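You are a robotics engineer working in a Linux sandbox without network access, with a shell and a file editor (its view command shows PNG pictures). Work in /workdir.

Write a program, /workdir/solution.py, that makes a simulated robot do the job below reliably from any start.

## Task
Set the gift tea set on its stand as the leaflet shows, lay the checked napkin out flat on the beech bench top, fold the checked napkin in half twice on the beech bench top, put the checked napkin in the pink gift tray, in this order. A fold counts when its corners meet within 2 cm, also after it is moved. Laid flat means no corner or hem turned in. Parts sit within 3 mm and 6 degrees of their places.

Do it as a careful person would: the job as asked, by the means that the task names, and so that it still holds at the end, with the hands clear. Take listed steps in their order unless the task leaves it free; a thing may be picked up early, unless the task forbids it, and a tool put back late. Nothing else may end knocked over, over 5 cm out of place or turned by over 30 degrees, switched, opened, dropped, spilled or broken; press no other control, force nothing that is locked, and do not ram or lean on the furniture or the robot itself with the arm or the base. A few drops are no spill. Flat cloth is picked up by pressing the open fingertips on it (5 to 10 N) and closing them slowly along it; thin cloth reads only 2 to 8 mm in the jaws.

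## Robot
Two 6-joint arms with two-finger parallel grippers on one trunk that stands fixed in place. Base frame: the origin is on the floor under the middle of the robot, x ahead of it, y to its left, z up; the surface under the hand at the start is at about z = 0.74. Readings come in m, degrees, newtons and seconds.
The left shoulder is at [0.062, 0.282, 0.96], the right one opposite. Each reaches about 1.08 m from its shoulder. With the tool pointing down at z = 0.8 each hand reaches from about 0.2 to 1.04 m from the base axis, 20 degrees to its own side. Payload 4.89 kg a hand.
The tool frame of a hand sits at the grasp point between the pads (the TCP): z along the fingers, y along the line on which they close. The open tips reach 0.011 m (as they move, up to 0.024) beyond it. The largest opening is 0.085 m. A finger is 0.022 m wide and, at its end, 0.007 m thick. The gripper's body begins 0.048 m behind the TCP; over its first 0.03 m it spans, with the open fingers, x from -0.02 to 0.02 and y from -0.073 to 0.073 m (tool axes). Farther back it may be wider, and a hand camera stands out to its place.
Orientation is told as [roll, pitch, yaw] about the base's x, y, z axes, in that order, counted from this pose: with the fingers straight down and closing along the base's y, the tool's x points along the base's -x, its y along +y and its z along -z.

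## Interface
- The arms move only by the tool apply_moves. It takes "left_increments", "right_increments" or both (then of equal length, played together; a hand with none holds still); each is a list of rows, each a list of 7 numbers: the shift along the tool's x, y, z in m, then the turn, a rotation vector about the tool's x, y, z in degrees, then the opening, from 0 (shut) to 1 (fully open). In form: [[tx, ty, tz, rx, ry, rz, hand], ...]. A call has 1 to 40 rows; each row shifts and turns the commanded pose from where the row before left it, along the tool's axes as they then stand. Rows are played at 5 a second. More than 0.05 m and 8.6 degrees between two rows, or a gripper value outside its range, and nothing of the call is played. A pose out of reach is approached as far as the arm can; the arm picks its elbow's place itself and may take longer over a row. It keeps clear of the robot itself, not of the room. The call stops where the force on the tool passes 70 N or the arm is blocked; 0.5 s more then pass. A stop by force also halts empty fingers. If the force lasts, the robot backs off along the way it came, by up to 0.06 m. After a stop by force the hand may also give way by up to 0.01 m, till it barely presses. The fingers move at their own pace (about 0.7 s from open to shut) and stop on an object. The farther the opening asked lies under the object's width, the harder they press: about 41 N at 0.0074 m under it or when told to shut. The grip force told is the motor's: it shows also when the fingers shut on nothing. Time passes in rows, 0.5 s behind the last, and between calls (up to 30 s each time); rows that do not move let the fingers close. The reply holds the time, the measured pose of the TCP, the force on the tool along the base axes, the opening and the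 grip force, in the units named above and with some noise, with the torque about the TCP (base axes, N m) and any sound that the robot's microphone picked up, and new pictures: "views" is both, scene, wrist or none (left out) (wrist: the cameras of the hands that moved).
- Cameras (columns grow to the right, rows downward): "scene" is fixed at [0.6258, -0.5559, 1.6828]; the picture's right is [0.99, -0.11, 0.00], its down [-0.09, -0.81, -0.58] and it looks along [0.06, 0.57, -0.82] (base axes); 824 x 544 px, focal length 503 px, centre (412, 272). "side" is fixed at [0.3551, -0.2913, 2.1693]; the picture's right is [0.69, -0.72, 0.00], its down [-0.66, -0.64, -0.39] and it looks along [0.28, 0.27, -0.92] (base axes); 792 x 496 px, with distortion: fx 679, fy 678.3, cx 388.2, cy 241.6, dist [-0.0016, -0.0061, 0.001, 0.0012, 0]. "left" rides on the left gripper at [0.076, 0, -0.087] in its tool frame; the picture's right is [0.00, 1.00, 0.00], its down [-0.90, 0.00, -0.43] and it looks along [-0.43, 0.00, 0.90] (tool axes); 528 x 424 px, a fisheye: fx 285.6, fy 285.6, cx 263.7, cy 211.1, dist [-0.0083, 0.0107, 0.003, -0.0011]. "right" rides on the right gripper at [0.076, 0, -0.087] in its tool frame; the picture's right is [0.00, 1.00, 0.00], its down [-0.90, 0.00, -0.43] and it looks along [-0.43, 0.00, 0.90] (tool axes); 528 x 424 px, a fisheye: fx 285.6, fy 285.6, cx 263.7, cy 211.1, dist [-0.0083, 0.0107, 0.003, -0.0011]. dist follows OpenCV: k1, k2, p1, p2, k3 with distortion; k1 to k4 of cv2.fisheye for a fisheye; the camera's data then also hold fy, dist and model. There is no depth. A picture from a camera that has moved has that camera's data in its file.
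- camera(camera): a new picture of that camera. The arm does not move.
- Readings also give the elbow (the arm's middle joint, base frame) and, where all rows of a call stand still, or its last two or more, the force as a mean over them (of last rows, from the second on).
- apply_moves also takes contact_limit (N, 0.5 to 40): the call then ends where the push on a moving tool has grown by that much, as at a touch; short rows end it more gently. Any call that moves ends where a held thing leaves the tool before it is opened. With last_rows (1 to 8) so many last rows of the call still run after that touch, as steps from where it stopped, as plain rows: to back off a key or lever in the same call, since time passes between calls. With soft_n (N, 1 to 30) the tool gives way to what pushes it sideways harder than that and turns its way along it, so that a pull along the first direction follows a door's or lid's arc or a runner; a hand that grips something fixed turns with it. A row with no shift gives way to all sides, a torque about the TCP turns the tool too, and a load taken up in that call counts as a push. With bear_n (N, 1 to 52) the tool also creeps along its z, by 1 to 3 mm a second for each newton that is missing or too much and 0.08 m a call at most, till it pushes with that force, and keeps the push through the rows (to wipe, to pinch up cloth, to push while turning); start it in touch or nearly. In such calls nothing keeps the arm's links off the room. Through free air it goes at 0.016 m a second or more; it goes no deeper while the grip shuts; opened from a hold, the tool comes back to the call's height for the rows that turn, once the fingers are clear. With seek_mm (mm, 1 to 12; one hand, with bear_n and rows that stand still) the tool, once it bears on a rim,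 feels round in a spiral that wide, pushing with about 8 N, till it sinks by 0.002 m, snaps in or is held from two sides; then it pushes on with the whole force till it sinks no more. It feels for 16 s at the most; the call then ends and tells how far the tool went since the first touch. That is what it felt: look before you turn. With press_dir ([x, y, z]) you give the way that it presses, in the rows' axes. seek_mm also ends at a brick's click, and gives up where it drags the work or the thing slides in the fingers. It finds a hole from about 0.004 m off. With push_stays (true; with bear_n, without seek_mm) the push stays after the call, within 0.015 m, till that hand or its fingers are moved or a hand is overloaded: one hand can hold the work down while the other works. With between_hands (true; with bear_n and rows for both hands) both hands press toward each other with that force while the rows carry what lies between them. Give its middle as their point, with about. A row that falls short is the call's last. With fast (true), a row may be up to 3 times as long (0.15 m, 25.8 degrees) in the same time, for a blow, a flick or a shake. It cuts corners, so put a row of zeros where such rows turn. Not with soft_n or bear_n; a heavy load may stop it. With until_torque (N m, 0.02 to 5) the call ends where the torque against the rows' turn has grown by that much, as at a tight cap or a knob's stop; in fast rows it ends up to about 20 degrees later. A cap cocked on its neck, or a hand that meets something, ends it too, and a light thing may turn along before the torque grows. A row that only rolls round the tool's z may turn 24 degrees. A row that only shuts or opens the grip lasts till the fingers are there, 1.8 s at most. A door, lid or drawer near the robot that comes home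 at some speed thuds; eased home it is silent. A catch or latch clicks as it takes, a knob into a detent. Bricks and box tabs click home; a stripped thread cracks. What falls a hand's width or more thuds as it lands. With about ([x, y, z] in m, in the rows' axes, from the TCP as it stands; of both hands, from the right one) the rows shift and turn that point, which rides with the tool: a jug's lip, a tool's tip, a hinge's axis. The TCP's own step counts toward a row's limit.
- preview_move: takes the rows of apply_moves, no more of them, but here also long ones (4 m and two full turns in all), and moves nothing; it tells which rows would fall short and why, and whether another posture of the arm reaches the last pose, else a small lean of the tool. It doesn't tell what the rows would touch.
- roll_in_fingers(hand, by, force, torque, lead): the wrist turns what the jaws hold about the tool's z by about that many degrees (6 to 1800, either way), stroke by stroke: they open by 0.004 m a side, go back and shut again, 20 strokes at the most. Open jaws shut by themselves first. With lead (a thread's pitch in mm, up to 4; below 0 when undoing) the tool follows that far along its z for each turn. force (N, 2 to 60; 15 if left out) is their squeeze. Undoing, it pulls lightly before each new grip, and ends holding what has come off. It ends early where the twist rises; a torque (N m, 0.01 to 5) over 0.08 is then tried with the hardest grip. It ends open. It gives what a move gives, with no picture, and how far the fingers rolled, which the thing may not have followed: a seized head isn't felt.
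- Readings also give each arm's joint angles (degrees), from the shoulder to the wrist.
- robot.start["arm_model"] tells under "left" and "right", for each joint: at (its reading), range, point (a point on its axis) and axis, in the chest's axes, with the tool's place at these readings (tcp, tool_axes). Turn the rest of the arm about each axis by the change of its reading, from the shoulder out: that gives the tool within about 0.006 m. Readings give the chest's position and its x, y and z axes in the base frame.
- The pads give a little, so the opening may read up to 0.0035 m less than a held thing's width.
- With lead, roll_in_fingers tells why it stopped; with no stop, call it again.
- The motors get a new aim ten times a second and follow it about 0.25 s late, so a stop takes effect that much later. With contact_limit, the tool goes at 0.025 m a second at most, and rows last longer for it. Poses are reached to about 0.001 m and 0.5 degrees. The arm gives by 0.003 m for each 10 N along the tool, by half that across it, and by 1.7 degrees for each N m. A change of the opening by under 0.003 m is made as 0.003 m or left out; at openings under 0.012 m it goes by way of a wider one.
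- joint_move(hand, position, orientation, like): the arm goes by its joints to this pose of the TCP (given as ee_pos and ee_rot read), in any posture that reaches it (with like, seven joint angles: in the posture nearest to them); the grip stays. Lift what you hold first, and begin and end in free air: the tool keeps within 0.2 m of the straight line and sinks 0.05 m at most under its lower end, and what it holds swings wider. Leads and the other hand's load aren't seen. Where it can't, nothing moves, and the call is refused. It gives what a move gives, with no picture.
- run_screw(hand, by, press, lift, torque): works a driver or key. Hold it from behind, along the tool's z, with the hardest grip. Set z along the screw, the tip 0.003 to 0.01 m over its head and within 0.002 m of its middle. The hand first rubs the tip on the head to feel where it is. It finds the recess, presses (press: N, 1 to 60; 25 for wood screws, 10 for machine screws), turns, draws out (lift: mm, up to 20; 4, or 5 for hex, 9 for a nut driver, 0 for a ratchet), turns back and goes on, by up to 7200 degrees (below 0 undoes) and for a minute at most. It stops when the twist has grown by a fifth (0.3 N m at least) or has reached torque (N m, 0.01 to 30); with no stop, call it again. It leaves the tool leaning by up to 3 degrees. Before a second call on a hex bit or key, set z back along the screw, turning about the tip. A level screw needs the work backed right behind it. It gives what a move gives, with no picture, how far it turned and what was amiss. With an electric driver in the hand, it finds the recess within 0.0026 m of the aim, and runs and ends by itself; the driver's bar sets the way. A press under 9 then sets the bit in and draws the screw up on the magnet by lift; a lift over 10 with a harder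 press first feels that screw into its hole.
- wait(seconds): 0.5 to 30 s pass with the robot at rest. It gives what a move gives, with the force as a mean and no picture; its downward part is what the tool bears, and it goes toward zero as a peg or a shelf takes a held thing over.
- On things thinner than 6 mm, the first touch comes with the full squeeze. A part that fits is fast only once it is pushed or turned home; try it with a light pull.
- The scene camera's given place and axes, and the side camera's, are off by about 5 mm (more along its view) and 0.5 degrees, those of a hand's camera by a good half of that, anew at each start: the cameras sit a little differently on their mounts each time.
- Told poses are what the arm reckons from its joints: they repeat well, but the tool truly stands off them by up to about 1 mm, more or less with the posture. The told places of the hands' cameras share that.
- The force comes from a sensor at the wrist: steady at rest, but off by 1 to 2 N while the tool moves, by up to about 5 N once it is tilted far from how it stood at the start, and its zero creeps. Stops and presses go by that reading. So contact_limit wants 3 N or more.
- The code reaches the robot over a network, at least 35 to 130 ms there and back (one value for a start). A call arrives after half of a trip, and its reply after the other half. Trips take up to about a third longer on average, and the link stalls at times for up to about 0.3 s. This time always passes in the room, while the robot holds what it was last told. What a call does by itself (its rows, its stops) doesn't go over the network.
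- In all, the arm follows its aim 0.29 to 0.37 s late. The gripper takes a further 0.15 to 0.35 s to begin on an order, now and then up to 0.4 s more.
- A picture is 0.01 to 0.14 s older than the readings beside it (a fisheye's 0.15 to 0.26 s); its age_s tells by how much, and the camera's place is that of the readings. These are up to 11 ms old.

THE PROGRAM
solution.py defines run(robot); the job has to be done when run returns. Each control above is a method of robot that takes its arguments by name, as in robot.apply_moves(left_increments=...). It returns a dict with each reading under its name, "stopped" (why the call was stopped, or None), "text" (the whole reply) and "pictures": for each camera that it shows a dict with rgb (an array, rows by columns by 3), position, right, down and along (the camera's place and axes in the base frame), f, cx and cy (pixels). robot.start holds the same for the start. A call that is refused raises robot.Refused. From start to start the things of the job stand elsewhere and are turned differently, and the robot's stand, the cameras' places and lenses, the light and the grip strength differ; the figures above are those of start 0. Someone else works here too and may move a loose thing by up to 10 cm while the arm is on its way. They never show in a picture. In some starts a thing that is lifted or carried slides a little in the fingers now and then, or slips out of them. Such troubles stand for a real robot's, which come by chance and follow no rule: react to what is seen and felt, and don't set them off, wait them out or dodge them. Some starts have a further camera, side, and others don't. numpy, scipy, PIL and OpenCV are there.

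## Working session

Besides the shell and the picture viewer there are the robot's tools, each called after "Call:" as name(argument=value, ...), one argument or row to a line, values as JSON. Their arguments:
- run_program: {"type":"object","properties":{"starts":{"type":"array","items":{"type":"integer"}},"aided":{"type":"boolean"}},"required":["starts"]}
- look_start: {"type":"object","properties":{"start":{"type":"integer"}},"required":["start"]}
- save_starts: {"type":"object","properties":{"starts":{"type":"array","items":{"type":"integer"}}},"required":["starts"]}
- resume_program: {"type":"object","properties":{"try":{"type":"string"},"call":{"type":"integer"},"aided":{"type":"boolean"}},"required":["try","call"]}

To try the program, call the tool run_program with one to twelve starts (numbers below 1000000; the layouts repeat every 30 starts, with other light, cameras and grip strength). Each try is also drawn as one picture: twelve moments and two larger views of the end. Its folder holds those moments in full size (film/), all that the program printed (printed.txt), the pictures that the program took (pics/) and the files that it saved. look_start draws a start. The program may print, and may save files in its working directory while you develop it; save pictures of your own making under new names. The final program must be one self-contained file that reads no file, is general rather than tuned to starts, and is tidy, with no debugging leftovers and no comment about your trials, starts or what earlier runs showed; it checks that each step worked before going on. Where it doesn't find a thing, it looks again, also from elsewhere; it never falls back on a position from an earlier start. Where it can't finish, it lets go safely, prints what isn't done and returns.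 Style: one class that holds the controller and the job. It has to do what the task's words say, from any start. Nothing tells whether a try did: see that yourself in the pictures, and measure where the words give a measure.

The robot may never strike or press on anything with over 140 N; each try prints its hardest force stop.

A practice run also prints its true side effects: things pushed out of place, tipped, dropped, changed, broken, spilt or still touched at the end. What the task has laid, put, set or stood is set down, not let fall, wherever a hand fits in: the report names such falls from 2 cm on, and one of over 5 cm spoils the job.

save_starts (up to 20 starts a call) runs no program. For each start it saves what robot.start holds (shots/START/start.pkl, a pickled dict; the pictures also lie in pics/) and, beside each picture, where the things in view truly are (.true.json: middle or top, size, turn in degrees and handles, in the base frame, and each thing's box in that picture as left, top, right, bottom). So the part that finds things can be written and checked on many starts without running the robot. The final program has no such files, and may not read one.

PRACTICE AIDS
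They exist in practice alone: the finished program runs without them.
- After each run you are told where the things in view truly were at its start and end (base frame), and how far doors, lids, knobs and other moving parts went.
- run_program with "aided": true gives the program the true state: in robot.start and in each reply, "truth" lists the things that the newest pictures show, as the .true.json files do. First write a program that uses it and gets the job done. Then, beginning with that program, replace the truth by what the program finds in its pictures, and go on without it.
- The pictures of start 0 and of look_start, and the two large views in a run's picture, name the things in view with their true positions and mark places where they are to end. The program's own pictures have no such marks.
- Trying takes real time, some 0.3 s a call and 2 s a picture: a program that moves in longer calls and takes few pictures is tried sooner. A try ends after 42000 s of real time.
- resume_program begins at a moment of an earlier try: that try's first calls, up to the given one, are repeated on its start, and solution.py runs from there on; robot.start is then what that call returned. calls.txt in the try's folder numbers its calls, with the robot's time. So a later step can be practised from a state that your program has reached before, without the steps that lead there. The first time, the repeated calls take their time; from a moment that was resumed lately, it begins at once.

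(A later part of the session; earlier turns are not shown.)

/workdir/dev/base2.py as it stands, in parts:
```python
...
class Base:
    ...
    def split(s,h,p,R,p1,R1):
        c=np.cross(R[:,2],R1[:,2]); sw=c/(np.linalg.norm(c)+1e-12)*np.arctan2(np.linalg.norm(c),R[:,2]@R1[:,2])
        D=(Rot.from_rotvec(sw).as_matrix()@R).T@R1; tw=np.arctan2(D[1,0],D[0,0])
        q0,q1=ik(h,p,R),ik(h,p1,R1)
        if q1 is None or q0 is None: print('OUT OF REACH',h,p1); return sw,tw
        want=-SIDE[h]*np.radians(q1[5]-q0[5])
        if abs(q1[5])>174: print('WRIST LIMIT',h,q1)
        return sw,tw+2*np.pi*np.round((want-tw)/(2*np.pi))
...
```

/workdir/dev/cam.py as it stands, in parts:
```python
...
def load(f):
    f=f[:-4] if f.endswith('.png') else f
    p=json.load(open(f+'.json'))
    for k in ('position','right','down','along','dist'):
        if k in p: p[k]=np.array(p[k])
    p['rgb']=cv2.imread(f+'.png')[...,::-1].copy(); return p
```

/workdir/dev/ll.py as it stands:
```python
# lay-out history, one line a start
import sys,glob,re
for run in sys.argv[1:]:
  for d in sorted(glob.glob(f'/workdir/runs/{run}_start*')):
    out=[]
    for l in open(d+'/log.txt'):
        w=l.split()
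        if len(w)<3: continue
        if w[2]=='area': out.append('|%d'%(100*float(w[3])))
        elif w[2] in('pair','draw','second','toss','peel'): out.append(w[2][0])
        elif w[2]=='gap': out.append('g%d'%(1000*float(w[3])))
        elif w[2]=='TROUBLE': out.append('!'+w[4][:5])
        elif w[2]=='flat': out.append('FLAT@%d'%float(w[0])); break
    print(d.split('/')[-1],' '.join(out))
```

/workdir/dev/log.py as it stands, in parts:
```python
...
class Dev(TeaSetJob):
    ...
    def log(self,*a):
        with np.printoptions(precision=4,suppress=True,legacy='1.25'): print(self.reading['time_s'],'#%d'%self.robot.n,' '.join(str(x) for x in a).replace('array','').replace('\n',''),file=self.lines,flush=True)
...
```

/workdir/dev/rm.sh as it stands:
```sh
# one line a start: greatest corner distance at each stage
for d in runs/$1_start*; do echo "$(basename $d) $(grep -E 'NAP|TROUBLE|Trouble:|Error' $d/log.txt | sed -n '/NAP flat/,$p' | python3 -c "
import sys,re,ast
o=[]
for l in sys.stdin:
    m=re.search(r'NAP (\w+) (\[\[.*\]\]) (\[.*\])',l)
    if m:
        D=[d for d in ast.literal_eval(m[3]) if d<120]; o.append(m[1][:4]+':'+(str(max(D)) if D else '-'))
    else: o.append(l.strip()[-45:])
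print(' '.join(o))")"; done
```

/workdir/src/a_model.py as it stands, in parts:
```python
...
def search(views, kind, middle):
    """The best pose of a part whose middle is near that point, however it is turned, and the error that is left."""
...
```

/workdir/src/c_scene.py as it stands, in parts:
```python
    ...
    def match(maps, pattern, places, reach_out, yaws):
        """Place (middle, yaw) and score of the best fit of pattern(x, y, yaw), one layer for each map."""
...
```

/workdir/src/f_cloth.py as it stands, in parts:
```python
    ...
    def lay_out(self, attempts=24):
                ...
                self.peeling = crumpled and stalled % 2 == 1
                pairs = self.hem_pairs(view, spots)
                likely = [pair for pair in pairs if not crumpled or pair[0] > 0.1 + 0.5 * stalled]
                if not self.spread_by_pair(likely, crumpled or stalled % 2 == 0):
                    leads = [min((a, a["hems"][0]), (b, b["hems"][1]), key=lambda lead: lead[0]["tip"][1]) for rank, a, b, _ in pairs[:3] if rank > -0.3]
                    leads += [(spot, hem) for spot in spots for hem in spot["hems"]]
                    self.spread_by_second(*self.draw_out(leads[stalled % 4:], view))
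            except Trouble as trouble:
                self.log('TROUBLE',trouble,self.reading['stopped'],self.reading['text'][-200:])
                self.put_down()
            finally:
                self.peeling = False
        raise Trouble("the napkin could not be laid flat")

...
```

```bash
cd /workdir; python3 dev/ll.py 061; sh dev/rm.sh 061
```

```text
061_start0 |33 d s g254 |95 |94 p g262 |94 |95 |95 FLAT@616
061_start12 |28 d s g262 |93 p g270 |96 |96 FLAT@617
061_start13 |28 d !pinch |29 d !move |31 d s g254 |86 p g270 |96 |96 |94 p g238 |94 |96 FLAT@713
061_start15 !left |34 d s g182 |58 d s g270 |96 |96 FLAT@770
061_start2 !move |29 d !secon |20 d s g270 |48 p g270 |59 p g262 |95 |95 FLAT@718
061_start21 |29 d s g270 |43 d s g205 |61 d s g270 |44 d s g254 |77 p g254 |95 |94 |95 FLAT@850
061_start22 |25 d s g255 |95 |95 FLAT@555
061_start24 |27 d s g256 |93 p g262 |94 |96 FLAT@573
061_start28 |27 d s !pinch |30 d s g270 |45 p g249 |79 p g254 |88 p !move |46 d s g249 |67 p g262 |90 p g246 |91 |94 p g246 |92 |95 |95 FLAT@1017
061_start5 |31 d s g262 |92 p g254 |93 |94 |95 FLAT@678
061_start7 !move |26 d s g221 |79 p g262 |94 |95 FLAT@756
061_start8 |22 d s g246 |48 d s g235 |64 d s g268 |41 d s g238 |93 |95 FLAT@853
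061_start0 flat:- pinc:- rele:14 befo:7 0.6 #309 TROUBLE step 2 a pinch came up empty befo:7 8.4 #331 TROUBLE step 2 a pinch came up empty 1, 0.0], [0.0001, 1.0, 0.0], [0.0, 0.0, 1.0]]  0.0, 0.0], [0.0, 1.0, 0.0], [0.0, 0.0, 1.0]] flat:- pinc:- rele:20 befo:14 9.6 #679 TROUBLE step 2 a pinch came up empty  0.0, 0.0], [0.0, 1.0, 0.0], [0.0, 0.0, 1.0]] flat:- pinc:- rele:9 befo:8 pinc:9 pinc:25 rele:41 smoo:26 pinc:26 draw:29 load:27 end:28
061_start12 flat:- pinc:- rele:19 befo:12 pinc:12 pinc:14 rele:20 smoo:21 pinc:21 draw:19 load:20 end:20
061_start13 flat:- pinc:- rele:21 befo:7 pinc:9 pinc:10 rele:31 smoo:24 pinc:22 draw:18 load:19 end:17
061_start15 flat:- pinc:- rele:24 befo:24 pinc:24 3.1 #380 TROUBLE step 2 a pinch came up empty befo:34 pinc:34 pinc:22 rele:37 smoo:24 pinc:24 draw:34 load:33 end:33
061_start2 flat:- pinc:- rele:24 befo:16 pinc:16 pinc:16 rele:21 smoo:21 pinc:21 draw:22 load:23 LE step 3 the napkin does not lie in the tray rm does not reach from the napkin to the tray  0.0, 0.0], [0.0, 1.0, 0.0], [0.0, 0.0, 1.0]]  0.0, 0.0], [0.0, 1.0, 0.0], [0.0, 0.0, 1.0]]  0.0, 0.0], [0.0, 1.0, 0.0], [0.0, 0.0, 1.0]]  0.0, 0.0], [0.0, 1.0, 0.0], [0.0, 0.0, 1.0]]  0.0, 0.0], [0.0, 1.0, 0.0], [0.0, 0.0, 1.0]]  0.0, 0.0], [0.0, 1.0, 0.0], [0.0, 0.0, 1.0]]  0.0, 0.0], [0.0, 1.0, 0.0], [0.0, 0.0, 1.0]]  0.0, 0.0], [0.0, 1.0, 0.0], [0.0, 0.0, 1.0]]  0.0, 0.0], [0.0, 1.0, 0.0], [0.0, 0.0, 1.0]]  0.0, 0.0], [0.0, 1.0, 0.0], [0.0, 0.0, 1.0]]  0.0, 0.0], [0.0, 1.0, 0.0], [0.0, 0.0, 1.0]]  0.0, 0.0], [0.0, 1.0, 0.0], [0.0, 0.0, 1.0]]  0.0, 0.0], [0.0, 1.0, 0.0], [0.0, 0.0, 1.0]]  0.0, 0.0], [0.0, 1.0, 0.0], [0.0, 0.0, 1.0]]  0.0, 0.0], [0.0, 1.0, 0.0], [0.0, 0.0, 1.0]]  0.0, 0.0], [0.0, 1.0, 0.0], [0.0, 0.0, 1.0]]  0.0, 0.0], [0.0, 1.0, 0.0], [0.0, 0.0, 1.0]]  0.0, 0.0],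 [0.0, 1.0, 0.0], [0.0, 0.0, 1.0]]  0.0, 0.0], [0.0, 1.0, 0.0], [0.0, 0.0, 1.0]]  0.0, 0.0], [0.0, 1.0, 0.0], [0.0, 0.0, 1.0]]  0.0, 0.0], [0.0, 1.0, 0.0], [0.0, 0.0, 1.0]]  0.0, 0.0], [0.0, 1.0, 0.0], [0.0, 0.0, 1.0]]  0.0, 0.0], [0.0, 1.0, 0.0], [0.0, 0.0, 1.0]]  0.0, 0.0], [0.0, 1.0, 0.0], [0.0, 0.0, 1.0]] UBLE step 1 the napkin could not be laid flat  0.0, 0.0], [0.0, 1.0, 0.0], [0.0, 0.0, 1.0]]  0.0, 0.0], [0.0, 1.0, 0.0], [0.0, 0.0, 1.0]]  0.0, 0.0], [0.0, 1.0, 0.0], [0.0, 0.0, 1.0]]  0.0, 0.0], [0.0, 1.0, 0.0], [0.0, 0.0, 1.0]]  0.0, 0.0], [0.0, 1.0, 0.0], [0.0, 0.0, 1.0]]  0.0, 0.0], [0.0, 1.0, 0.0], [0.0, 0.0, 1.0]]  0.0, 0.0], [0.0, 1.0, 0.0], [0.0, 0.0, 1.0]]  0.0, 0.0], [0.0, 1.0, 0.0], [0.0, 0.0, 1.0]]  0.0, 0.0], [0.0, 1.0, 0.0], [0.0, 0.0, 1.0]]  0.0, 0.0], [0.0, 1.0, 0.0], [0.0, 0.0, 1.0]]  0.0, 0.0], [0.0, 1.0, 0.0], [0.0, 0.0, 1.0]]  0.0, 0.0], [0.0, 1.0, 0.0], [0.0, 0.0, 1.0]]  0.0, 0.0], [0.0, 1.0, 0.0], [0.0, 0.0, 1.0]]  0.0, 0.0], [0.0, 1.0, 0.0], [0.0, 0.0, 1.0]]  0.0, 0.0], [0.0, 1.0, 0.0], [0.0, 0.0, 1.0]]  0.0, 0.0], [0.0, 1.0, 0.0], [0.0, 0.0, 1.0]]  0.0, 0.0], [0.0, 1.0, 0.0], [0.0, 0.0, 1.0]]  0.0, 0.0], [0.0, 1.0, 0.0], [0.0, 0.0, 1.0]]  0.0, 0.0], [0.0, 1.0, 0.0], [0.0, 0.0, 1.0]]  0.0, 0.0], [0.0, 1.0, 0.0], [0.0, 0.0, 1.0]]  0.0, 0.0], [0.0, 1.0, 0.0], [0.0, 0.0, 1.0]]  0.0, 0.0], [0.0, 1.0, 0.0], [0.0, 0.0, 1.0]]  0.0, 0.0], [0.0, 1.0, 0.0], [0.0, 0.0, 1.0]]  0.0, 0.0], [0.0, 1.0, 0.0], [0.0, 0.0, 1.0]] UBLE step 1 the napkin could not be laid flat  0.0, 0.0], [0.0, 1.0, 0.0], [0.0, 0.0, 1.0]]  0.0, 0.0], [0.0, 1.0, 0.0], [0.0, 0.0, 1.0]]  0.0, 0.0], [0.0, 1.0, 0.0], [0.0, 0.0, 1.0]]  0.0, 0.0], [0.0, 1.0, 0.0], [0.0, 0.0, 1.0]]  0.0, 0.0], [0.0, 1.0, 0.0], [0.0, 0.0, 1.0]]  0.0, 0.0], [0.0, 1.0, 0.0], [0.0, 0.0, 1.0]]  0.0, 0.0], [0.0,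 1.0, 0.0], [0.0, 0.0, 1.0]]  0.0, 0.0], [0.0, 1.0, 0.0], [0.0, 0.0, 1.0]]  0.0, 0.0], [0.0, 1.0, 0.0], [0.0, 0.0, 1.0]]  0.0, 0.0], [0.0, 1.0, 0.0], [0.0, 0.0, 1.0]]  0.0, 0.0], [0.0, 1.0, 0.0], [0.0, 0.0, 1.0]]  0.0, 0.0], [0.0, 1.0, 0.0], [0.0, 0.0, 1.0]]  0.0, 0.0], [0.0, 1.0, 0.0], [0.0, 0.0, 1.0]]  0.0, 0.0], [0.0, 1.0, 0.0], [0.0, 0.0, 1.0]]  0.0, 0.0], [0.0, 1.0, 0.0], [0.0, 0.0, 1.0]]  0.0, 0.0], [0.0, 1.0, 0.0], [0.0, 0.0, 1.0]]  0.0, 0.0], [0.0, 1.0, 0.0], [0.0, 0.0, 1.0]]  0.0, 0.0], [0.0, 1.0, 0.0], [0.0, 0.0, 1.0]]  0.0, 0.0], [0.0, 1.0, 0.0], [0.0, 0.0, 1.0]]  0.0, 0.0], [0.0, 1.0, 0.0], [0.0, 0.0, 1.0]]  0.0, 0.0], [0.0, 1.0, 0.0], [0.0, 0.0, 1.0]]  0.0, 0.0], [0.0, 1.0, 0.0], [0.0, 0.0, 1.0]]  0.0, 0.0], [0.0, 1.0, 0.0], [0.0, 0.0, 1.0]]  0.0, 0.0], [0.0, 1.0, 0.0], [0.0, 0.0, 1.0]] UBLE step 1 the napkin could not be laid flat  0.0, 0.0], [0.0, 1.0, 0.0], [0.0, 0.0, 1.0]]  0.0, 0.0], [0.0, 1.0, 0.0], [0.0, 0.0, 1.0]]  0.0, 0.0], [0.0, 1.0, 0.0], [0.0, 0.0, 1.0]]  0.0, 0.0], [0.0, 1.0, 0.0], [0.0, 0.0, 1.0]] .0001], [0.0, 1.0, 0.0], [-0.0001, 0.0, 1.0]]  0.0, 0.0], [0.0, 1.0, 0.0], [0.0, 0.0, 1.0]]  0.0, 0.0], [0.0, 1.0, 0.0], [0.0, 0.0, 1.0]]  0.0, 0.0], [0.0, 1.0, 0.0], [0.0, 0.0, 1.0]]  0.0, 0.0], [0.0, 1.0, 0.0], [0.0, 0.0, 1.0]]  0.0, 0.0], [0.0, 1.0, 0.0], [0.0, 0.0, 1.0]]  0.0, 0.0], [0.0, 1.0, 0.0], [0.0, 0.0, 1.0]]  0.0, 0.0], [0.0, 1.0, 0.0], [0.0, 0.0, 1.0]]  0.0, 0.0], [0.0, 1.0, 0.0], [0.0, 0.0, 1.0]]  0.0, 0.0], [0.0, 1.0, 0.0], [0.0, 0.0, 1.0]]  0.0, 0.0], [0.0, 1.0, 0.0], [0.0, 0.0, 1.0]]  0.0, 0.0], [0.0, 1.0, 0.0], [0.0, 0.0, 1.0]]  0.0, 0.0], [0.0, 1.0, 0.0], [0.0, 0.0, 1.0]]  0.0, 0.0], [0.0, 1.0, 0.0], [0.0, 0.0, 1.0]]  0.0, 0.0], [0.0, 1.0, 0.0], [0.0, 0.0, 1.0]]  0.0, 0.0], [0.0, 1.0, 0.0], [0.0, 0.0, 1.0]]  0.0, 0.0], [0.0, 1.0, 0.0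], [0.0, 0.0, 1.0]]  0.0, 0.0], [0.0, 1.0, 0.0], [0.0, 0.0, 1.0]]  0.0, 0.0], [0.0, 1.0, 0.0], [0.0, 0.0, 1.0]]  0.0, 0.0], [0.0, 1.0, 0.0], [0.0, 0.0, 1.0]] UBLE step 1 the napkin could not be laid flat  0.0, 0.0], [0.0, 1.0, 0.0], [0.0, 0.0, 1.0]]  0.0, 0.0], [0.0, 1.0, 0.0], [0.0, 0.0, 1.0]]  0.0, 0.0], [0.0, 1.0, 0.0], [0.0, 0.0, 1.0]]  0.0, 0.0], [0.0, 1.0, 0.0], [0.0, 0.0, 1.0]]  0.0, 0.0], [0.0, 1.0, 0.0], [0.0, 0.0, 1.0]]  0.0, 0.0], [0.0, 1.0, 0.0], [0.0, 0.0, 1.0]]  0.0, 0.0], [0.0, 1.0, 0.0], [0.0, 0.0, 1.0]]  0.0, 0.0], [0.0, 1.0, 0.0], [0.0, 0.0, 1.0]]  0.0, 0.0], [0.0, 1.0, 0.0], [0.0, 0.0, 1.0]]  0.0, 0.0], [0.0, 1.0, 0.0], [0.0, 0.0, 1.0]]  0.0, 0.0], [0.0, 1.0, 0.0], [0.0, 0.0, 1.0]]  0.0, 0.0], [0.0, 1.0, 0.0], [0.0, 0.0, 1.0]]  0.0, 0.0], [0.0, 1.0, 0.0], [0.0, 0.0, 1.0]]  0.0, 0.0], [0.0, 1.0, 0.0], [0.0, 0.0, 1.0]]  0.0, 0.0], [0.0, 1.0, 0.0], [0.0, 0.0, 1.0]]  0.0, 0.0], [0.0, 1.0, 0.0], [0.0, 0.0, 1.0]]  0.0, 0.0], [0.0, 1.0, 0.0], [0.0, 0.0, 1.0]]  0.0, 0.0], [0.0, 1.0, 0.0], [0.0, 0.0, 1.0]]  0.0, 0.0], [0.0, 1.0, 0.0], [0.0, 0.0, 1.0]]  0.0, 0.0], [0.0, 1.0, 0.0], [0.0, 0.0, 1.0]]  0.0, 0.0], [0.0, 1.0, 0.0], [0.0, 0.0, 1.0]]  0.0, 0.0], [0.0, 1.0, 0.0], [0.0, 0.0, 1.0]]  0.0, 0.0], [0.0, 1.0, 0.0], [0.0, 0.0, 1.0]]  0.0, 0.0], [0.0, 1.0, 0.0], [0.0, 0.0, 1.0]] UBLE step 1 the napkin could not be laid flat  0.0, 0.0], [0.0, 1.0, 0.0], [0.0, 0.0, 1.0]]  0.0, 0.0], [0.0, 1.0, 0.0], [0.0, 0.0, 1.0]]  0.0, 0.0], [0.0, 1.0, 0.0], [0.0, 0.0, 1.0]]  0.0, 0.0], [0.0, 1.0, 0.0], [0.0, 0.0, 1.0]]  0.0, 0.0], [0.0, 1.0, 0.0], [0.0, 0.0, 1.0]]  0.0, 0.0], [0.0, 1.0, 0.0], [0.0, 0.0, 1.0]]  0.0, 0.0], [0.0, 1.0, 0.0], [0.0, 0.0, 1.0]]  0.0, 0.0], [0.0, 1.0, 0.0], [0.0, 0.0, 1.0]]  0.0, 0.0], [0.0, 1.0, 0.0], [0.0, 0.0, 1.0]]  0.0, 0.0], [0.0, 1.0, 0.0], [0.0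, 0.0, 1.0]]  0.0, 0.0], [0.0, 1.0, 0.0], [0.0, 0.0, 1.0]]  0.0, 0.0], [0.0, 1.0, 0.0], [0.0, 0.0, 1.0]]  0.0, 0.0], [0.0, 1.0, 0.0], [0.0, 0.0, 1.0]]  0.0, 0.0], [0.0, 1.0, 0.0], [0.0, 0.0, 1.0]]  0.0, 0.0], [0.0, 1.0, 0.0], [0.0, 0.0, 1.0]]  0.0, 0.0], [0.0, 1.0, 0.0], [0.0, 0.0, 1.0]]  0.0, 0.0], [0.0, 1.0, 0.0], [0.0, 0.0, 1.0]]  0.0, 0.0], [0.0, 1.0, 0.0], [0.0, 0.0, 1.0]]  0.0, 0.0], [0.0, 1.0, 0.0], [0.0, 0.0, 1.0]]  0.0, 0.0], [0.0, 1.0, 0.0], [0.0, 0.0, 1.0]]  0.0, 0.0], [0.0, 1.0, 0.0], [0.0, 0.0, 1.0]]  0.0, 0.0], [0.0, 1.0, 0.0], [0.0, 0.0, 1.0]]  0.0, 0.0], [0.0, 1.0, 0.0], [0.0, 0.0, 1.0]]  0.0, 0.0], [0.0, 1.0, 0.0], [0.0, 0.0, 1.0]] UBLE step 1 the napkin could not be laid flat  0.0, 0.0], [0.0, 1.0, 0.0], [0.0, 0.0, 1.0]]  0.0, 0.0], [0.0, 1.0, 0.0], [0.0, 0.0, 1.0]]  0.0, 0.0], [0.0, 1.0, 0.0], [0.0, 0.0, 1.0]]  0.0, 0.0], [0.0, 1.0, 0.0], [0.0, 0.0, 1.0]]  0.0, 0.0], [0.0, 1.0, 0.0], [0.0, 0.0, 1.0]]  0.0, 0.0], [0.0, 1.0, 0.0], [0.0, 0.0, 1.0]]  0.0, 0.0], [0.0, 1.0, 0.0], [0.0, 0.0, 1.0]]  0.0, 0.0], [0.0, 1.0, 0.0], [0.0, 0.0, 1.0]]  0.0, 0.0], [0.0, 1.0, 0.0], [0.0, 0.0, 1.0]]  0.0, 0.0], [0.0, 1.0, 0.0], [0.0, 0.0, 1.0]]  0.0, 0.0], [0.0, 1.0, 0.0], [0.0, 0.0, 1.0]]  0.0, 0.0], [0.0, 1.0, 0.0], [0.0, 0.0, 1.0]]  0.0, 0.0], [0.0, 1.0, 0.0], [0.0, 0.0, 1.0]]  0.0, 0.0], [0.0, 1.0, 0.0], [0.0, 0.0, 1.0]]  0.0, 0.0], [0.0, 1.0, 0.0], [0.0, 0.0, 1.0]]  0.0, 0.0], [0.0, 1.0, 0.0], [0.0, 0.0, 1.0]]  0.0, 0.0], [0.0, 1.0, 0.0], [0.0, 0.0, 1.0]]  0.0, 0.0], [0.0, 1.0, 0.0], [0.0, 0.0, 1.0]]  0.0, 0.0], [0.0, 1.0, 0.0], [0.0, 0.0, 1.0]]  0.0, 0.0], [0.0, 1.0, 0.0], [0.0, 0.0, 1.0]]  0.0, 0.0], [0.0, 1.0, 0.0], [0.0, 0.0, 1.0]]  0.0, 0.0], [0.0, 1.0, 0.0], [0.0, 0.0, 1.0]]  0.0, 0.0], [0.0, 1.0, 0.0], [0.0, 0.0, 1.0]]  0.0, 0.0], [0.0, 1.0, 0.0], [0.0, 0.0,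 1.0]] UBLE step 1 the napkin could not be laid flat  0.0, 0.0], [0.0, 1.0, 0.0], [0.0, 0.0, 1.0]]  0.0, 0.0], [0.0, 1.0, 0.0], [0.0, 0.0, 1.0]]  0.0, 0.0], [0.0, 1.0, 0.0], [0.0, 0.0, 1.0]]  0.0, 0.0], [0.0, 1.0, 0.0], [0.0, 0.0, 1.0]]  0.0, 0.0], [0.0, 1.0, 0.0], [0.0, 0.0, 1.0]]  0.0, 0.0], [0.0, 1.0, 0.0], [0.0, 0.0, 1.0]]  0.0, 0.0], [0.0, 1.0, 0.0], [0.0, 0.0, 1.0]]  0.0, 0.0], [0.0, 1.0, 0.0], [0.0, 0.0, 1.0]]  0.0, 0.0], [0.0, 1.0, 0.0], [0.0, 0.0, 1.0]]  0.0, 0.0], [0.0, 1.0, 0.0], [0.0, 0.0, 1.0]]  0.0, 0.0], [0.0, 1.0, 0.0], [0.0, 0.0, 1.0]]  0.0, 0.0], [0.0, 1.0, 0.0], [0.0, 0.0, 1.0]]  0.0, 0.0], [0.0, 1.0, 0.0], [0.0, 0.0, 1.0]]  0.0, 0.0], [0.0, 1.0, 0.0], [0.0, 0.0, 1.0]]  0.0, 0.0], [0.0, 1.0, 0.0], [0.0, 0.0, 1.0]]  0.0, 0.0], [0.0, 1.0, 0.0], [0.0, 0.0, 1.0]]  0.0, 0.0], [0.0, 1.0, 0.0], [0.0, 0.0, 1.0]]  0.0, 0.0], [0.0, 1.0, 0.0], [0.0, 0.0, 1.0]]  0.0, 0.0], [0.0, 1.0, 0.0], [0.0, 0.0, 1.0]]  0.0, 0.0], [0.0, 1.0, 0.0], [0.0, 0.0, 1.0]]  0.0, 0.0], [0.0, 1.0, 0.0], [0.0, 0.0, 1.0]]  0.0, 0.0], [0.0, 1.0, 0.0], [0.0, 0.0, 1.0]]  0.0, 0.0], [0.0, 1.0, 0.0], [0.0, 0.0, 1.0]]  0.0, 0.0], [0.0, 1.0, 0.0], [0.0, 0.0, 1.0]] UBLE step 1 the napkin could not be laid flat  0.0, 0.0], [0.0, 1.0, 0.0], [0.0, 0.0, 1.0]]  0.0, 0.0], [0.0, 1.0, 0.0], [0.0, 0.0, 1.0]]  0.0, 0.0], [0.0, 1.0, 0.0], [0.0, 0.0, 1.0]]  0.0, 0.0], [0.0, 1.0, 0.0], [0.0, 0.0, 1.0]]  0.0, 0.0], [0.0, 1.0, 0.0], [0.0, 0.0, 1.0]]  0.0, 0.0], [0.0, 1.0, 0.0], [0.0, 0.0, 1.0]]  0.0, 0.0], [0.0, 1.0, 0.0], [0.0, 0.0, 1.0]]  0.0, 0.0], [0.0, 1.0, 0.0], [0.0, 0.0, 1.0]]  0.0, 0.0], [0.0, 1.0, 0.0], [0.0, 0.0, 1.0]]  0.0, 0.0], [0.0, 1.0, 0.0], [0.0, 0.0, 1.0]]  0.0, 0.0], [0.0, 1.0, 0.0], [0.0, 0.0, 1.0]]  0.0, 0.0], [0.0, 1.0, 0.0], [0.0, 0.0, 1.0]]  0.0, 0.0], [0.0, 1.0, 0.0], [0.0, 0.0, 1.0]]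  0.0, 0.0], [0.0, 1.0, 0.0], [0.0, 0.0, 1.0]]  0.0, 0.0], [0.0, 1.0, 0.0], [0.0, 0.0, 1.0]]  0.0, 0.0], [0.0, 1.0, 0.0], [0.0, 0.0, 1.0]]  0.0, 0.0], [0.0, 1.0, 0.0], [0.0, 0.0, 1.0]]  0.0, 0.0], [0.0, 1.0, 0.0], [0.0, 0.0, 1.0]]  0.0, 0.0], [0.0, 1.0, 0.0], [0.0, 0.0, 1.0]]  0.0, 0.0], [0.0, 1.0, 0.0], [0.0, 0.0, 1.0]]  0.0, 0.0], [0.0, 1.0, 0.0], [0.0, 0.0, 1.0]]  0.0, 0.0], [0.0, 1.0, 0.0], [0.0, 0.0, 1.0]]  0.0, 0.0], [0.0, 1.0, 0.0], [0.0, 0.0, 1.0]]  0.0, 0.0], [0.0, 1.0, 0.0], [0.0, 0.0, 1.0]] UBLE step 1 the napkin could not be laid flat h>.Trouble: the napkin could not be laid flat
061_start21 flat:- pinc:- rele:26 befo:3 pinc:4 pinc:18 rele:64 smoo:68 pinc:68 draw:73 load:73 end:73
061_start22 flat:- pinc:- rele:27 befo:6 pinc:7 pinc:12 rele:31 smoo:16 pinc:17 draw:26 load:25 end:25
061_start24 flat:- pinc:- rele:23 befo:13 6.0 #297 TROUBLE step 2 a pinch came up empty befo:11 pinc:11 pinc:37 rele:95 smoo:14 pinc:13 draw:16 load:16 end:16
061_start28 flat:- pinc:- rele:10 befo:9 pinc:9 pinc:12 rele:39 smoo:22 pinc:22 draw:21 load:21 end:21
061_start5 flat:- pinc:- rele:24 befo:7 pinc:7 pinc:28 rele:16 smoo:113 pinc:115 draw:18 load:19 end:18
061_start7 flat:- pinc:- rele:28 befo:8 pinc:11 pinc:18 rele:107 smoo:106 TROUBLE step 3 the napkin's edges do not meet TROUBLE step 3 the napkin's edges do not meet  0.0, 0.0], [0.0, 1.0, 0.0], [0.0, 0.0, 1.0]]  0.0, 0.0], [0.0, 1.0, 0.0], [0.0, 0.0, 1.0]] flat:- pinc:- rele:32 befo:9 pinc:11 pinc:25 step 2 the right hand fell short of its place step 2 the right hand fell short of its place  step 0 the left hand fell short of its place  0.0, 0.0], [0.0, 1.0, 0.0], [0.0, 0.0, 1.0]]  0.0, 0.0], [0.0, 1.0, 0.0], [0.0, 0.0, 1.0]]  0.0, 0.0], [0.0, 1.0, 0.0], [0.0, 0.0, 1.0]] flat:- pinc:- rele:23 p 2 the arms do not reach for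 the second fold p 2 the arms do not reach for the second fold flat:- pinc:- rele:14 befo:7 1.9 #829 TROUBLE step 2 a pinch came up empty flat:- pinc:- rele:24 befo:9 pinc:14 pinc:19 rele:23 smoo:23 pinc:24 draw:27 load:27 end:27
061_start8 flat:- 5.5 #384 TROUBLE step 1 a pinch came up empty flat:- 2.0 #406 TROUBLE step 1 a pinch came up empty flat:- l; the commanded pose is now the measured one flat:- l; the commanded pose is now the measured one flat:- 7.1 #478 TROUBLE step 1 a pinch came up empty flat:- pinc:- step 1 the right hand fell short of its place  [0.0, 0.0, 1.0]]head pan, tilt: [15.6, 51.7]  [0.0, 0.0, 1.0]]head pan, tilt: [15.6, 51.7] flat:- pinc:- rele:27 befo:26 pinc:26 pinc:27 rele:27 smoo:26 pinc:27 draw:26 load:27 end:26
```

```bash
cd /workdir && cat > dev/rm.py <<'E'
# one line a start: greatest corner distance at each stage, and troubles after the first flat
import sys,glob,re,ast,itertools,numpy as np
for run in sys.argv[1:]:
  for d in sorted(glob.glob(f'/workdir/runs/{run}_start*')):
    o=[]; on=False
    for l in open(d+'/log.txt'):
        m=re.search(r'NAP (\w+) (\[\[.*\]\]) (\[.*\])',l)
        if m:
            on=True; D=ast.literal_eval(m[3])
            if m[1]=='flat': o.append('| F')
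            elif m[1] in('released','before'): o.append(m[1][0]+str(D[1]))
            elif m[1] not in('pinch','pinched','drawn'): o.append(m[1][:3]+str(D[-1]))
        elif on and 'TROUBLE step' in l: o.append('!'+'_'.join(l.split('TROUBLE step ')[1].split()[:5]))
        elif 'Traceback' in l: o.append('TB '+l.strip()[-50:])
    print(d.split('/')[-1],' '.join(o)[:420])
E
echo 'python3 /workdir/dev/rm.py "$@"' > dev/rm.sh; sed -i "s/self.log('TROUBLE',trouble,self.reading\['stopped'\],self.reading\['text'\]\[-200:\])/self.log('TROUBLE',trouble)/" src/f_cloth.py
for s in 0 12 13 15 2 21 22 24 28 5 7 8; do echo "== $s"; grep -E "REL|plan True|pinched \{" runs/061_start$s/log.txt | tail -n 40 | python3 -c "
import sys,re
L=[l.strip().split(' ',2)[2] for l in sys.stdin]
k=max(i for i,l in enumerate(L) if 'REL before' in l)
print(re.sub(r'[\(\)\[\]\x27,]','',L[k-1])[10:], '|', ' '.join(re.sub(r'[^0-9.]','',l) for l in L[k:k+5] if 'pinched {' in l))
for l in L[k:]:
    if re.match(r'REL (before|pinch |released2|smoothed|loaded)',l): print('  ',l[4:].split(' max')[0], l.split('top')[-1])
"; done
```

```text
== 0
eft: 0.0015 right: 0.0015} | 0.0021 0.0021
   before -287,8,1 -8,11,3 -11,4,1 -292,9,7  15
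   pinch -295,13,1 -15,13,3 -19,7,1 -301,15,7  27
   pinch -270,20,10 -20,11,3 -23,4,1 -275,43,19  29
   released2 -49,18,18 -13,12,3 -13,5,1 -21,25,17  27
   smoothed -25,0,19 -8,10,3 -8,2,1 -11,15,8  24
   loaded -16,2,20 5,-6,7 6,-6,8 3,10,13  24
== 12
eft: 0.0019 right: 0.0016} | 0.0019 0.0019
   before -8,6,9 -283,9,2 -288,0,1 -6,9,5  9
   pinch -14,7,9 -290,13,2 -296,2,1 -12,9,6  26
   pinch -20,5,9 -271,32,28 -268,30,14 -18,8,6  38
   released2 -19,4,3 -4,10,11 -20,20,5 -17,6,1  22
   smoothed -9,-5,2 11,-8,3 8,-10,2 -8,-3,1  21
   loaded -8,2,6 10,0,7 4,-1,7 -7,-1,5  26
== 13
eft: 0.0016 right: 0.002} | 0.002 0.0027
   before -12,7,1 -286,4,8 -291,5,3 -10,11,2  11
   pinch -19,10,2 -297,17,11 -300,13,3 -17,14,2  26
   pinch -25,4,2 -272,33,30 -275,34,21 -23,9,2  30
   released2 -24,3,1 -20,13,2 -19,30,16 -22,8,1  29
   smoothed -21,2,1 -7,2,1 -4,11,15 -19,5,1  23
   loaded -6,-2,10 6,-1,5 6,6,20 -5,-2,9  30
== 15
eft: 0.0} | 0.0015 0.0024
   before -6,24,1 -6,2,1 -289,5,1 -282,38,5  17
   pinch -12,24,1 -11,2,1 -294,7,1 -286,40,5  29
   pinch -16,21,1 -15,0,1 -268,33,20 -280,45,22  30
   released2 -14,19,1 -9,-2,1 -17,2,20 -20,31,12  36
   smoothed -14,17,1 -11,-3,1 -14,-5,9 -14,16,5  29
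   loaded 1,4,5 4,-14,5 0,-7,13 -5,16,9  34
== 2
ight: 0.0021 left: 0.0018} | 0.0024 0.0024
   before -11,7,14 -292,19,7 -286,12,3 -7,15,1  14
   pinch -22,8,14 -304,32,8 -301,24,5 -17,16,1  42
   pinch -27,6,14 -274,45,27 -272,44,22 -23,14,1  43
   released2 -24,7,10 -14,24,13 -24,28,12 -22,14,1  29
   smoothed -25,7,7 -10,20,12 -16,15,12 -21,12,1  19
   loaded -7,-5,13 10,7,16 1,3,15 -4,-5,5  33
== 21
eft: 0.0021 right: 0.0021} | 0.0023 0.0097
   before -9,8,1 -12,7,1 -289,1,1 -288,2,1  17
   pinch -16,10,1 -20,8,2 -298,5,1 -298,5,1  30
   pinch -20,7,1 -23,6,1 -276,29,16 -280,15,6  30
   released2 -20,5,1 -24,4,2 -32,34,27 -80,25,3  27
   smoothed 0,-13,1 -1,-15,12 -5,8,23 -63,7,4  23
   loaded 19,-12,5 17,-9,17 11,11,30 -48,11,8  30
== 22
ight: 0.002 left: 0.0017} | 0.002 0.0023
   before -10,5,1 -290,8,5 -288,4,1 -12,6,1  12
   pinch -14,5,1 -297,15,4 -294,9,1 -15,6,1  35
   pinch -19,3,1 -269,39,18 -262,32,12 -20,4,1  35
   released2 -18,3,3 -20,17,15 -45,13,15 -19,4,1  20
   smoothed -16,4,2 -10,11,7 -20,1,15 -18,4,1  17
   loaded 3,-4,8 3,9,12 -12,1,21 5,-6,5  25
== 24
eft: 0.0} | 0.002 0.002
   before -6,12,9 -288,8,1 -288,13,1 -13,8,1  14
   pinch -14,14,9 -297,16,1 -295,19,1 -21,10,1  25
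   pinch -18,9,9 -277,38,9 -300,10,1 -25,5,1  29
   released2 -18,9,9 -40,31,17 -126,71,6 -25,5,1  34
   smoothed -16,1,6 -16,4,7 -26,-5,10 -25,-1,1  20
   loaded 5,-1,13 3,5,14 -7,4,12 0,-7,5  21
== 28
ight: 0.0016 left: 0.0016} | 0.0016 0.0028
   before -286,0,1 -6,13,6 -9,8,1 -294,4,1  15
   pinch -294,3,1 -14,14,6 -16,8,2 -302,8,2  32
   pinch -268,27,11 -17,12,6 -20,6,1 -276,36,13  32
   released2 -34,21,21 -17,9,5 -19,3,2 -34,29,26  26
   smoothed -16,-6,15 -7,-4,3 -9,-10,2 -1,0,19  20
   loaded -7,1,19 1,-3,9 -1,-4,9 7,7,24  30
== 5
eft: 0.0019 right: 0.0022} | 0.0019 0.0022
   before -12,9,10 -286,10,7 -289,14,5 -16,8,4  12
   pinch -20,11,10 -296,16,7 -298,19,5 -23,10,4  27
   pinch -26,8,9 -267,38,26 -292,31,16 -29,8,4  34
   released2 -22,7,7 -28,17,16 -126,92,14 -28,7,4  35
   smoothed -17,3,1 -20,13,2 -100,80,13 -22,2,1  32
   loaded 3,-1,8 0,12,7 0,-5,13 -3,-4,8  29
== 7
ight: 0.0023 left: 0.002} | 0.002 0.0026
   before -279,-18,3 -7,10,7 -9,11,14 -283,-10,1  14
   pinch -289,-13,3 -14,11,8 -16,11,14 -295,-2,1  36
   pinch -266,11,14 -19,8,8 -21,8,14 -274,18,29  35
   released2 -27,24,12 -19,7,8 -20,7,13 -17,28,19  29
   smoothed 2,-2,13 5,-14,7 4,-16,12 15,5,13  21
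   loaded -9,7,15 0,-11,16 0,-10,17 10,14,12  22
== 8
ight: 0.0016 left: 0.0016} | 0.0021 0.0023
   before -290,20,2 -288,29,7 -6,19,5 -15,-4,1  15
   pinch -297,26,2 -295,35,7 -13,21,5 -21,-2,1  31
   pinch -268,52,22 -273,58,44 -16,20,5 -24,-4,1  44
   released2 -20,12,15 -12,13,1 -10,21,1 -19,-3,1  22
   smoothed -16,4,4 -13,14,1 -9,19,1 -23,-1,1  22
   loaded -1,-4,8 -1,6,5 1,12,5 1,-14,5  27
```

```bash
cd /workdir && ls runs | awk -F_ '{c[$1]++} END {for (k in c) print k":"c[k]}' | sort | tail -22 | tr '\n' ' '; ls -la --time-style=full-iso dev/*.txt | cut -c30-; sed -n '/def plan_ridge\|def ridge\|def plan_second/,/def fetch_tray\|def load_tray/p' dev/g_fold_ridge.txt | head -90; python3 dev/rm.py 045 046 047 048 049 050 051 | cut -c1-120
```

```text
040:1 041:4 042:10 043:10 044:9 045:12 046:12 047:1 048:1 049:1 050:1 051:1 052:12 053:10 054:1 055:1 056:1 057:1 058:1 059:1 060:1 061:12 2 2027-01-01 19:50:24.707147512 +0000 dev/f_cloth_arcfold.txt
6 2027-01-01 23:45:00.629190124 +0000 dev/f_cloth_ridge.txt
4 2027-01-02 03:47:44.882672114 +0000 dev/g_fold_ridge.txt
4 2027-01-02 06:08:00.040040390 +0000 dev/g_fold_strip.txt
4 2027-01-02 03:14:50.958542125 +0000 dev/g_fold_wipe.txt
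    def plan_second_fold(self, points):
        """Cost and poses of hands astride the line that halves the once folded napkin, and the stations that lift it
        by that line and draw it, doubled, over the bench's edge onto the top; or None.

        The half that will lie below is left a little longer, as it takes the outer way round the fingers."""
        a, b, c, d = points
        line = unit(c + d - a - b)
        for cost, grips in self.astride(((a + b) / 2 + 0.02 * line, (c + d) / 2 - 0.045 * line)):
            below = np.cross(unit(grips["left"][0] - grips["right"][0]), UP)
            grips = {hand: (spot - 0.004 * below, axes) for hand, (spot, axes) in grips.items()}
            down = {hand: self.touching(level(spot, BENCH + 0.005), axes, RIDGE / JAWS) for hand, (spot, axes) in grips.items()}
            for y in self.lane + np.array([0.05, 0.08, 0.11, 0.02]) if self.free(down) and self.clear(down, RIDGE / JAWS) else ():
                stations = self.abreast(grips, y, [
                    (0, 0.11, 0), *((0.02, 0.17, share) for share in (0.2, 0.4, 0.6, 0.8, 1)), (-0.04, 0.17, 1), (-0.035, 0.12, 1),
                    (0.01, 0.085, 1), (0.08, 0.045, 1), (0.13, 0.015, 1), (0.15, 0.008, 1)])
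                if all(map(self.clear, stations)) and self.carriable([down, *stations]):
                    return cost, down, stations
        return None

    def lies_at(self, points, pictures):
        """Whether the pictures show the napkin still lying between these corners."""
        image, seen, places = self.plan_view(pictures, points.min(0), points.max(0), 0.002)
        inside = np.min([(places - a) @ unit(np.cross(UP, b - a)) for a, b in zip(points, np.roll(points, -1, 0))], 0)
        bare = grown(seen & (inside > 0.015) & (tones(image)[0] < 0.2), -1)
        self.log('wrong',bare.sum())
        return bare.sum() < 100

    def gather_at(self, points, poses, opening, shift):
        """Sets the open hands down at these poses, if the napkin still lies between the points, and gathers it."""
        self.travel({hand: (p + 0.07 * UP, axes) for hand, (p, axes) in poses.items()}, opening, BENCH + 0.07)
        if not self.lies_at(points, [self.shoot(hand) for hand in SIDE]):
            raise Trouble("the napkin is not where it was seen")
        self.move({hand: [self.to(p + 0.02 * UP), self.to(p, rows=2)] for hand, (p, _) in poses.items()}, 0.03)
        self.gather({hand: shift for hand in SIDE}, round(8 * opening))

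    def fold_second(self, points):
        """Pinches a ridge across the once folded napkin, lifts it by that and lays it down doubled."""
        plan = self.plan_second_fold(points)
        if plan is None:
            raise Trouble("the arms do not reach for the second fold")
        _, down, stations = plan
        self.gather_at(points, down, RIDGE / JAWS, np.zeros(3))
        self.nap('pinched')
        self.follow(stations[:7], 0.025)
        self.nap('hanging')
        self.lay_down(stations[7:])

    def fetch_tray(self, points):
045_start0 | F r18 set282 han29 sec38 han225 loa205 TB <run_path>.Trouble: the napkin's edges do not meet
045_start12 | F r12 set284 han24 sec20 han23 loa24 end25
045_start13 | F r20 set284 TB n_path>.Trouble: the napkin could not be laid flat
045_start16 | F r34 set281 han38 sec28 han225 loa125 TB <run_path>.Trouble: the napkin's edges do not meet
045_start19 | F r14 set282 han40 sec56 TB path>.Trouble: the napkin is not where it was seen
045_start2 | F r27 set281 han29 sec17 han216 loa149 TB <run_path>.Trouble: the napkin's edges do not meet
045_start22 | F r29 set280 han32 sec16 han222 loa61 end61
045_start24 | F r29 set279 han33 sec18 TB path>.Trouble: the napkin is not where it was seen
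045_start28 | F r32 set284 han37 sec20 han223 loa116 TB <run_path>.Trouble: the napkin's edges do not meet
045_start5 TB n_path>.Trouble: the napkin could not be laid flat
045_start7 | F r16 set279 | F r32 set279 han61 sec53 han239 TB h>.Trouble: the right hand fell short of its place
045_start9 | F r5 set282 han21 sec17 han194 loa132 TB <run_path>.Trouble: the napkin's edges do not meet
046_start0 | F r4 set279 han57 sec72 loa56 end56
046_start12 | F r10 set279 han31 sec14 loa36 end36
046_start13 | F r18 set276 han26 sec15 loa26 end25
046_start16 | F r29 set281 han40 sec24 TB h>.Trouble: the right hand fell short of its place
046_start19 | F r9 set281 han38 sec31 loa27 end27
046_start2 | F r32 set283 han31 sec29 loa18 end18
046_start22 | F r18 set279 han35 sec18 loa18 end17
046_start24 | F r13 set283 han55 sec47 loa67 end67
046_start28 TB n_path>.Trouble: the napkin could not be laid flat
046_start5 | F r8 set284 han16 sec32 loa15 end14
046_start7 | F r30 set283 han30 sec37 TB th>.Trouble: the left hand fell short of its place
046_start9 | F r19 set281 han49 sec41 loa37 end38
047_start19 
048_start19 
049_start19 
050_start19 b2 rel74 smo11 smo10 smo12 loa19 end19
051_start19 loa13 end13
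```

```bash
cd /workdir && python3 - <<'E'
import cv2,glob,numpy as np
ims=[]
for n in range(30):
    f=sorted(glob.glob(f'shots/{n}/pics/*scene.png'))
    if f:
        im=cv2.imread(f[0]); im=cv2.resize(im,(250,165),interpolation=cv2.INTER_AREA); cv2.putText(im,str(n),(3,15),0,0.5,(0,0,255),2); ims.append(im)
print(len(ims)); ims+=[np.zeros_like(ims[0])]*(-len(ims)%6)
cv2.imwrite('v/sc.png',np.vstack([np.hstack(ims[i:i+6]) for i in range(0,len(ims),6)]))
E
python3 - <<'E'
import pickle,glob
o=[]
for n in range(30):
    run=sorted(glob.glob(f'/workdir/runs/04[1-4]_start{n}'))[-1]; S=pickle.load(open(run+'/states.pkl','rb')); st=pickle.loads(S[max(S)]); o.append('%d:%.3f,%.3f'%(n,st['front'],st['right_edge']))
print(' '.join(o))
E
```

```text
30
0:0.441,-0.380 1:0.441,-0.482 2:0.291,-0.479 3:0.339,-0.428 4:0.390,-0.380 5:0.375,-0.482 6:0.339,-0.428 7:0.441,-0.329 8:0.390,-0.380 9:0.339,-0.530 10:0.336,-0.482 11:0.438,-0.380 12:0.441,-0.482 13:0.438,-0.434 14:0.339,-0.380 15:0.339,-0.482 16:0.291,-0.383 17:0.438,-0.332 18:0.390,-0.479 19:0.288,-0.533 20:0.342,-0.482 21:0.438,-0.431 22:0.288,-0.530 23:0.390,-0.527 24:0.438,-0.383 25:0.387,-0.332 26:0.390,-0.476 27:0.291,-0.482 28:0.339,-0.527 29:0.339,-0.431
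```

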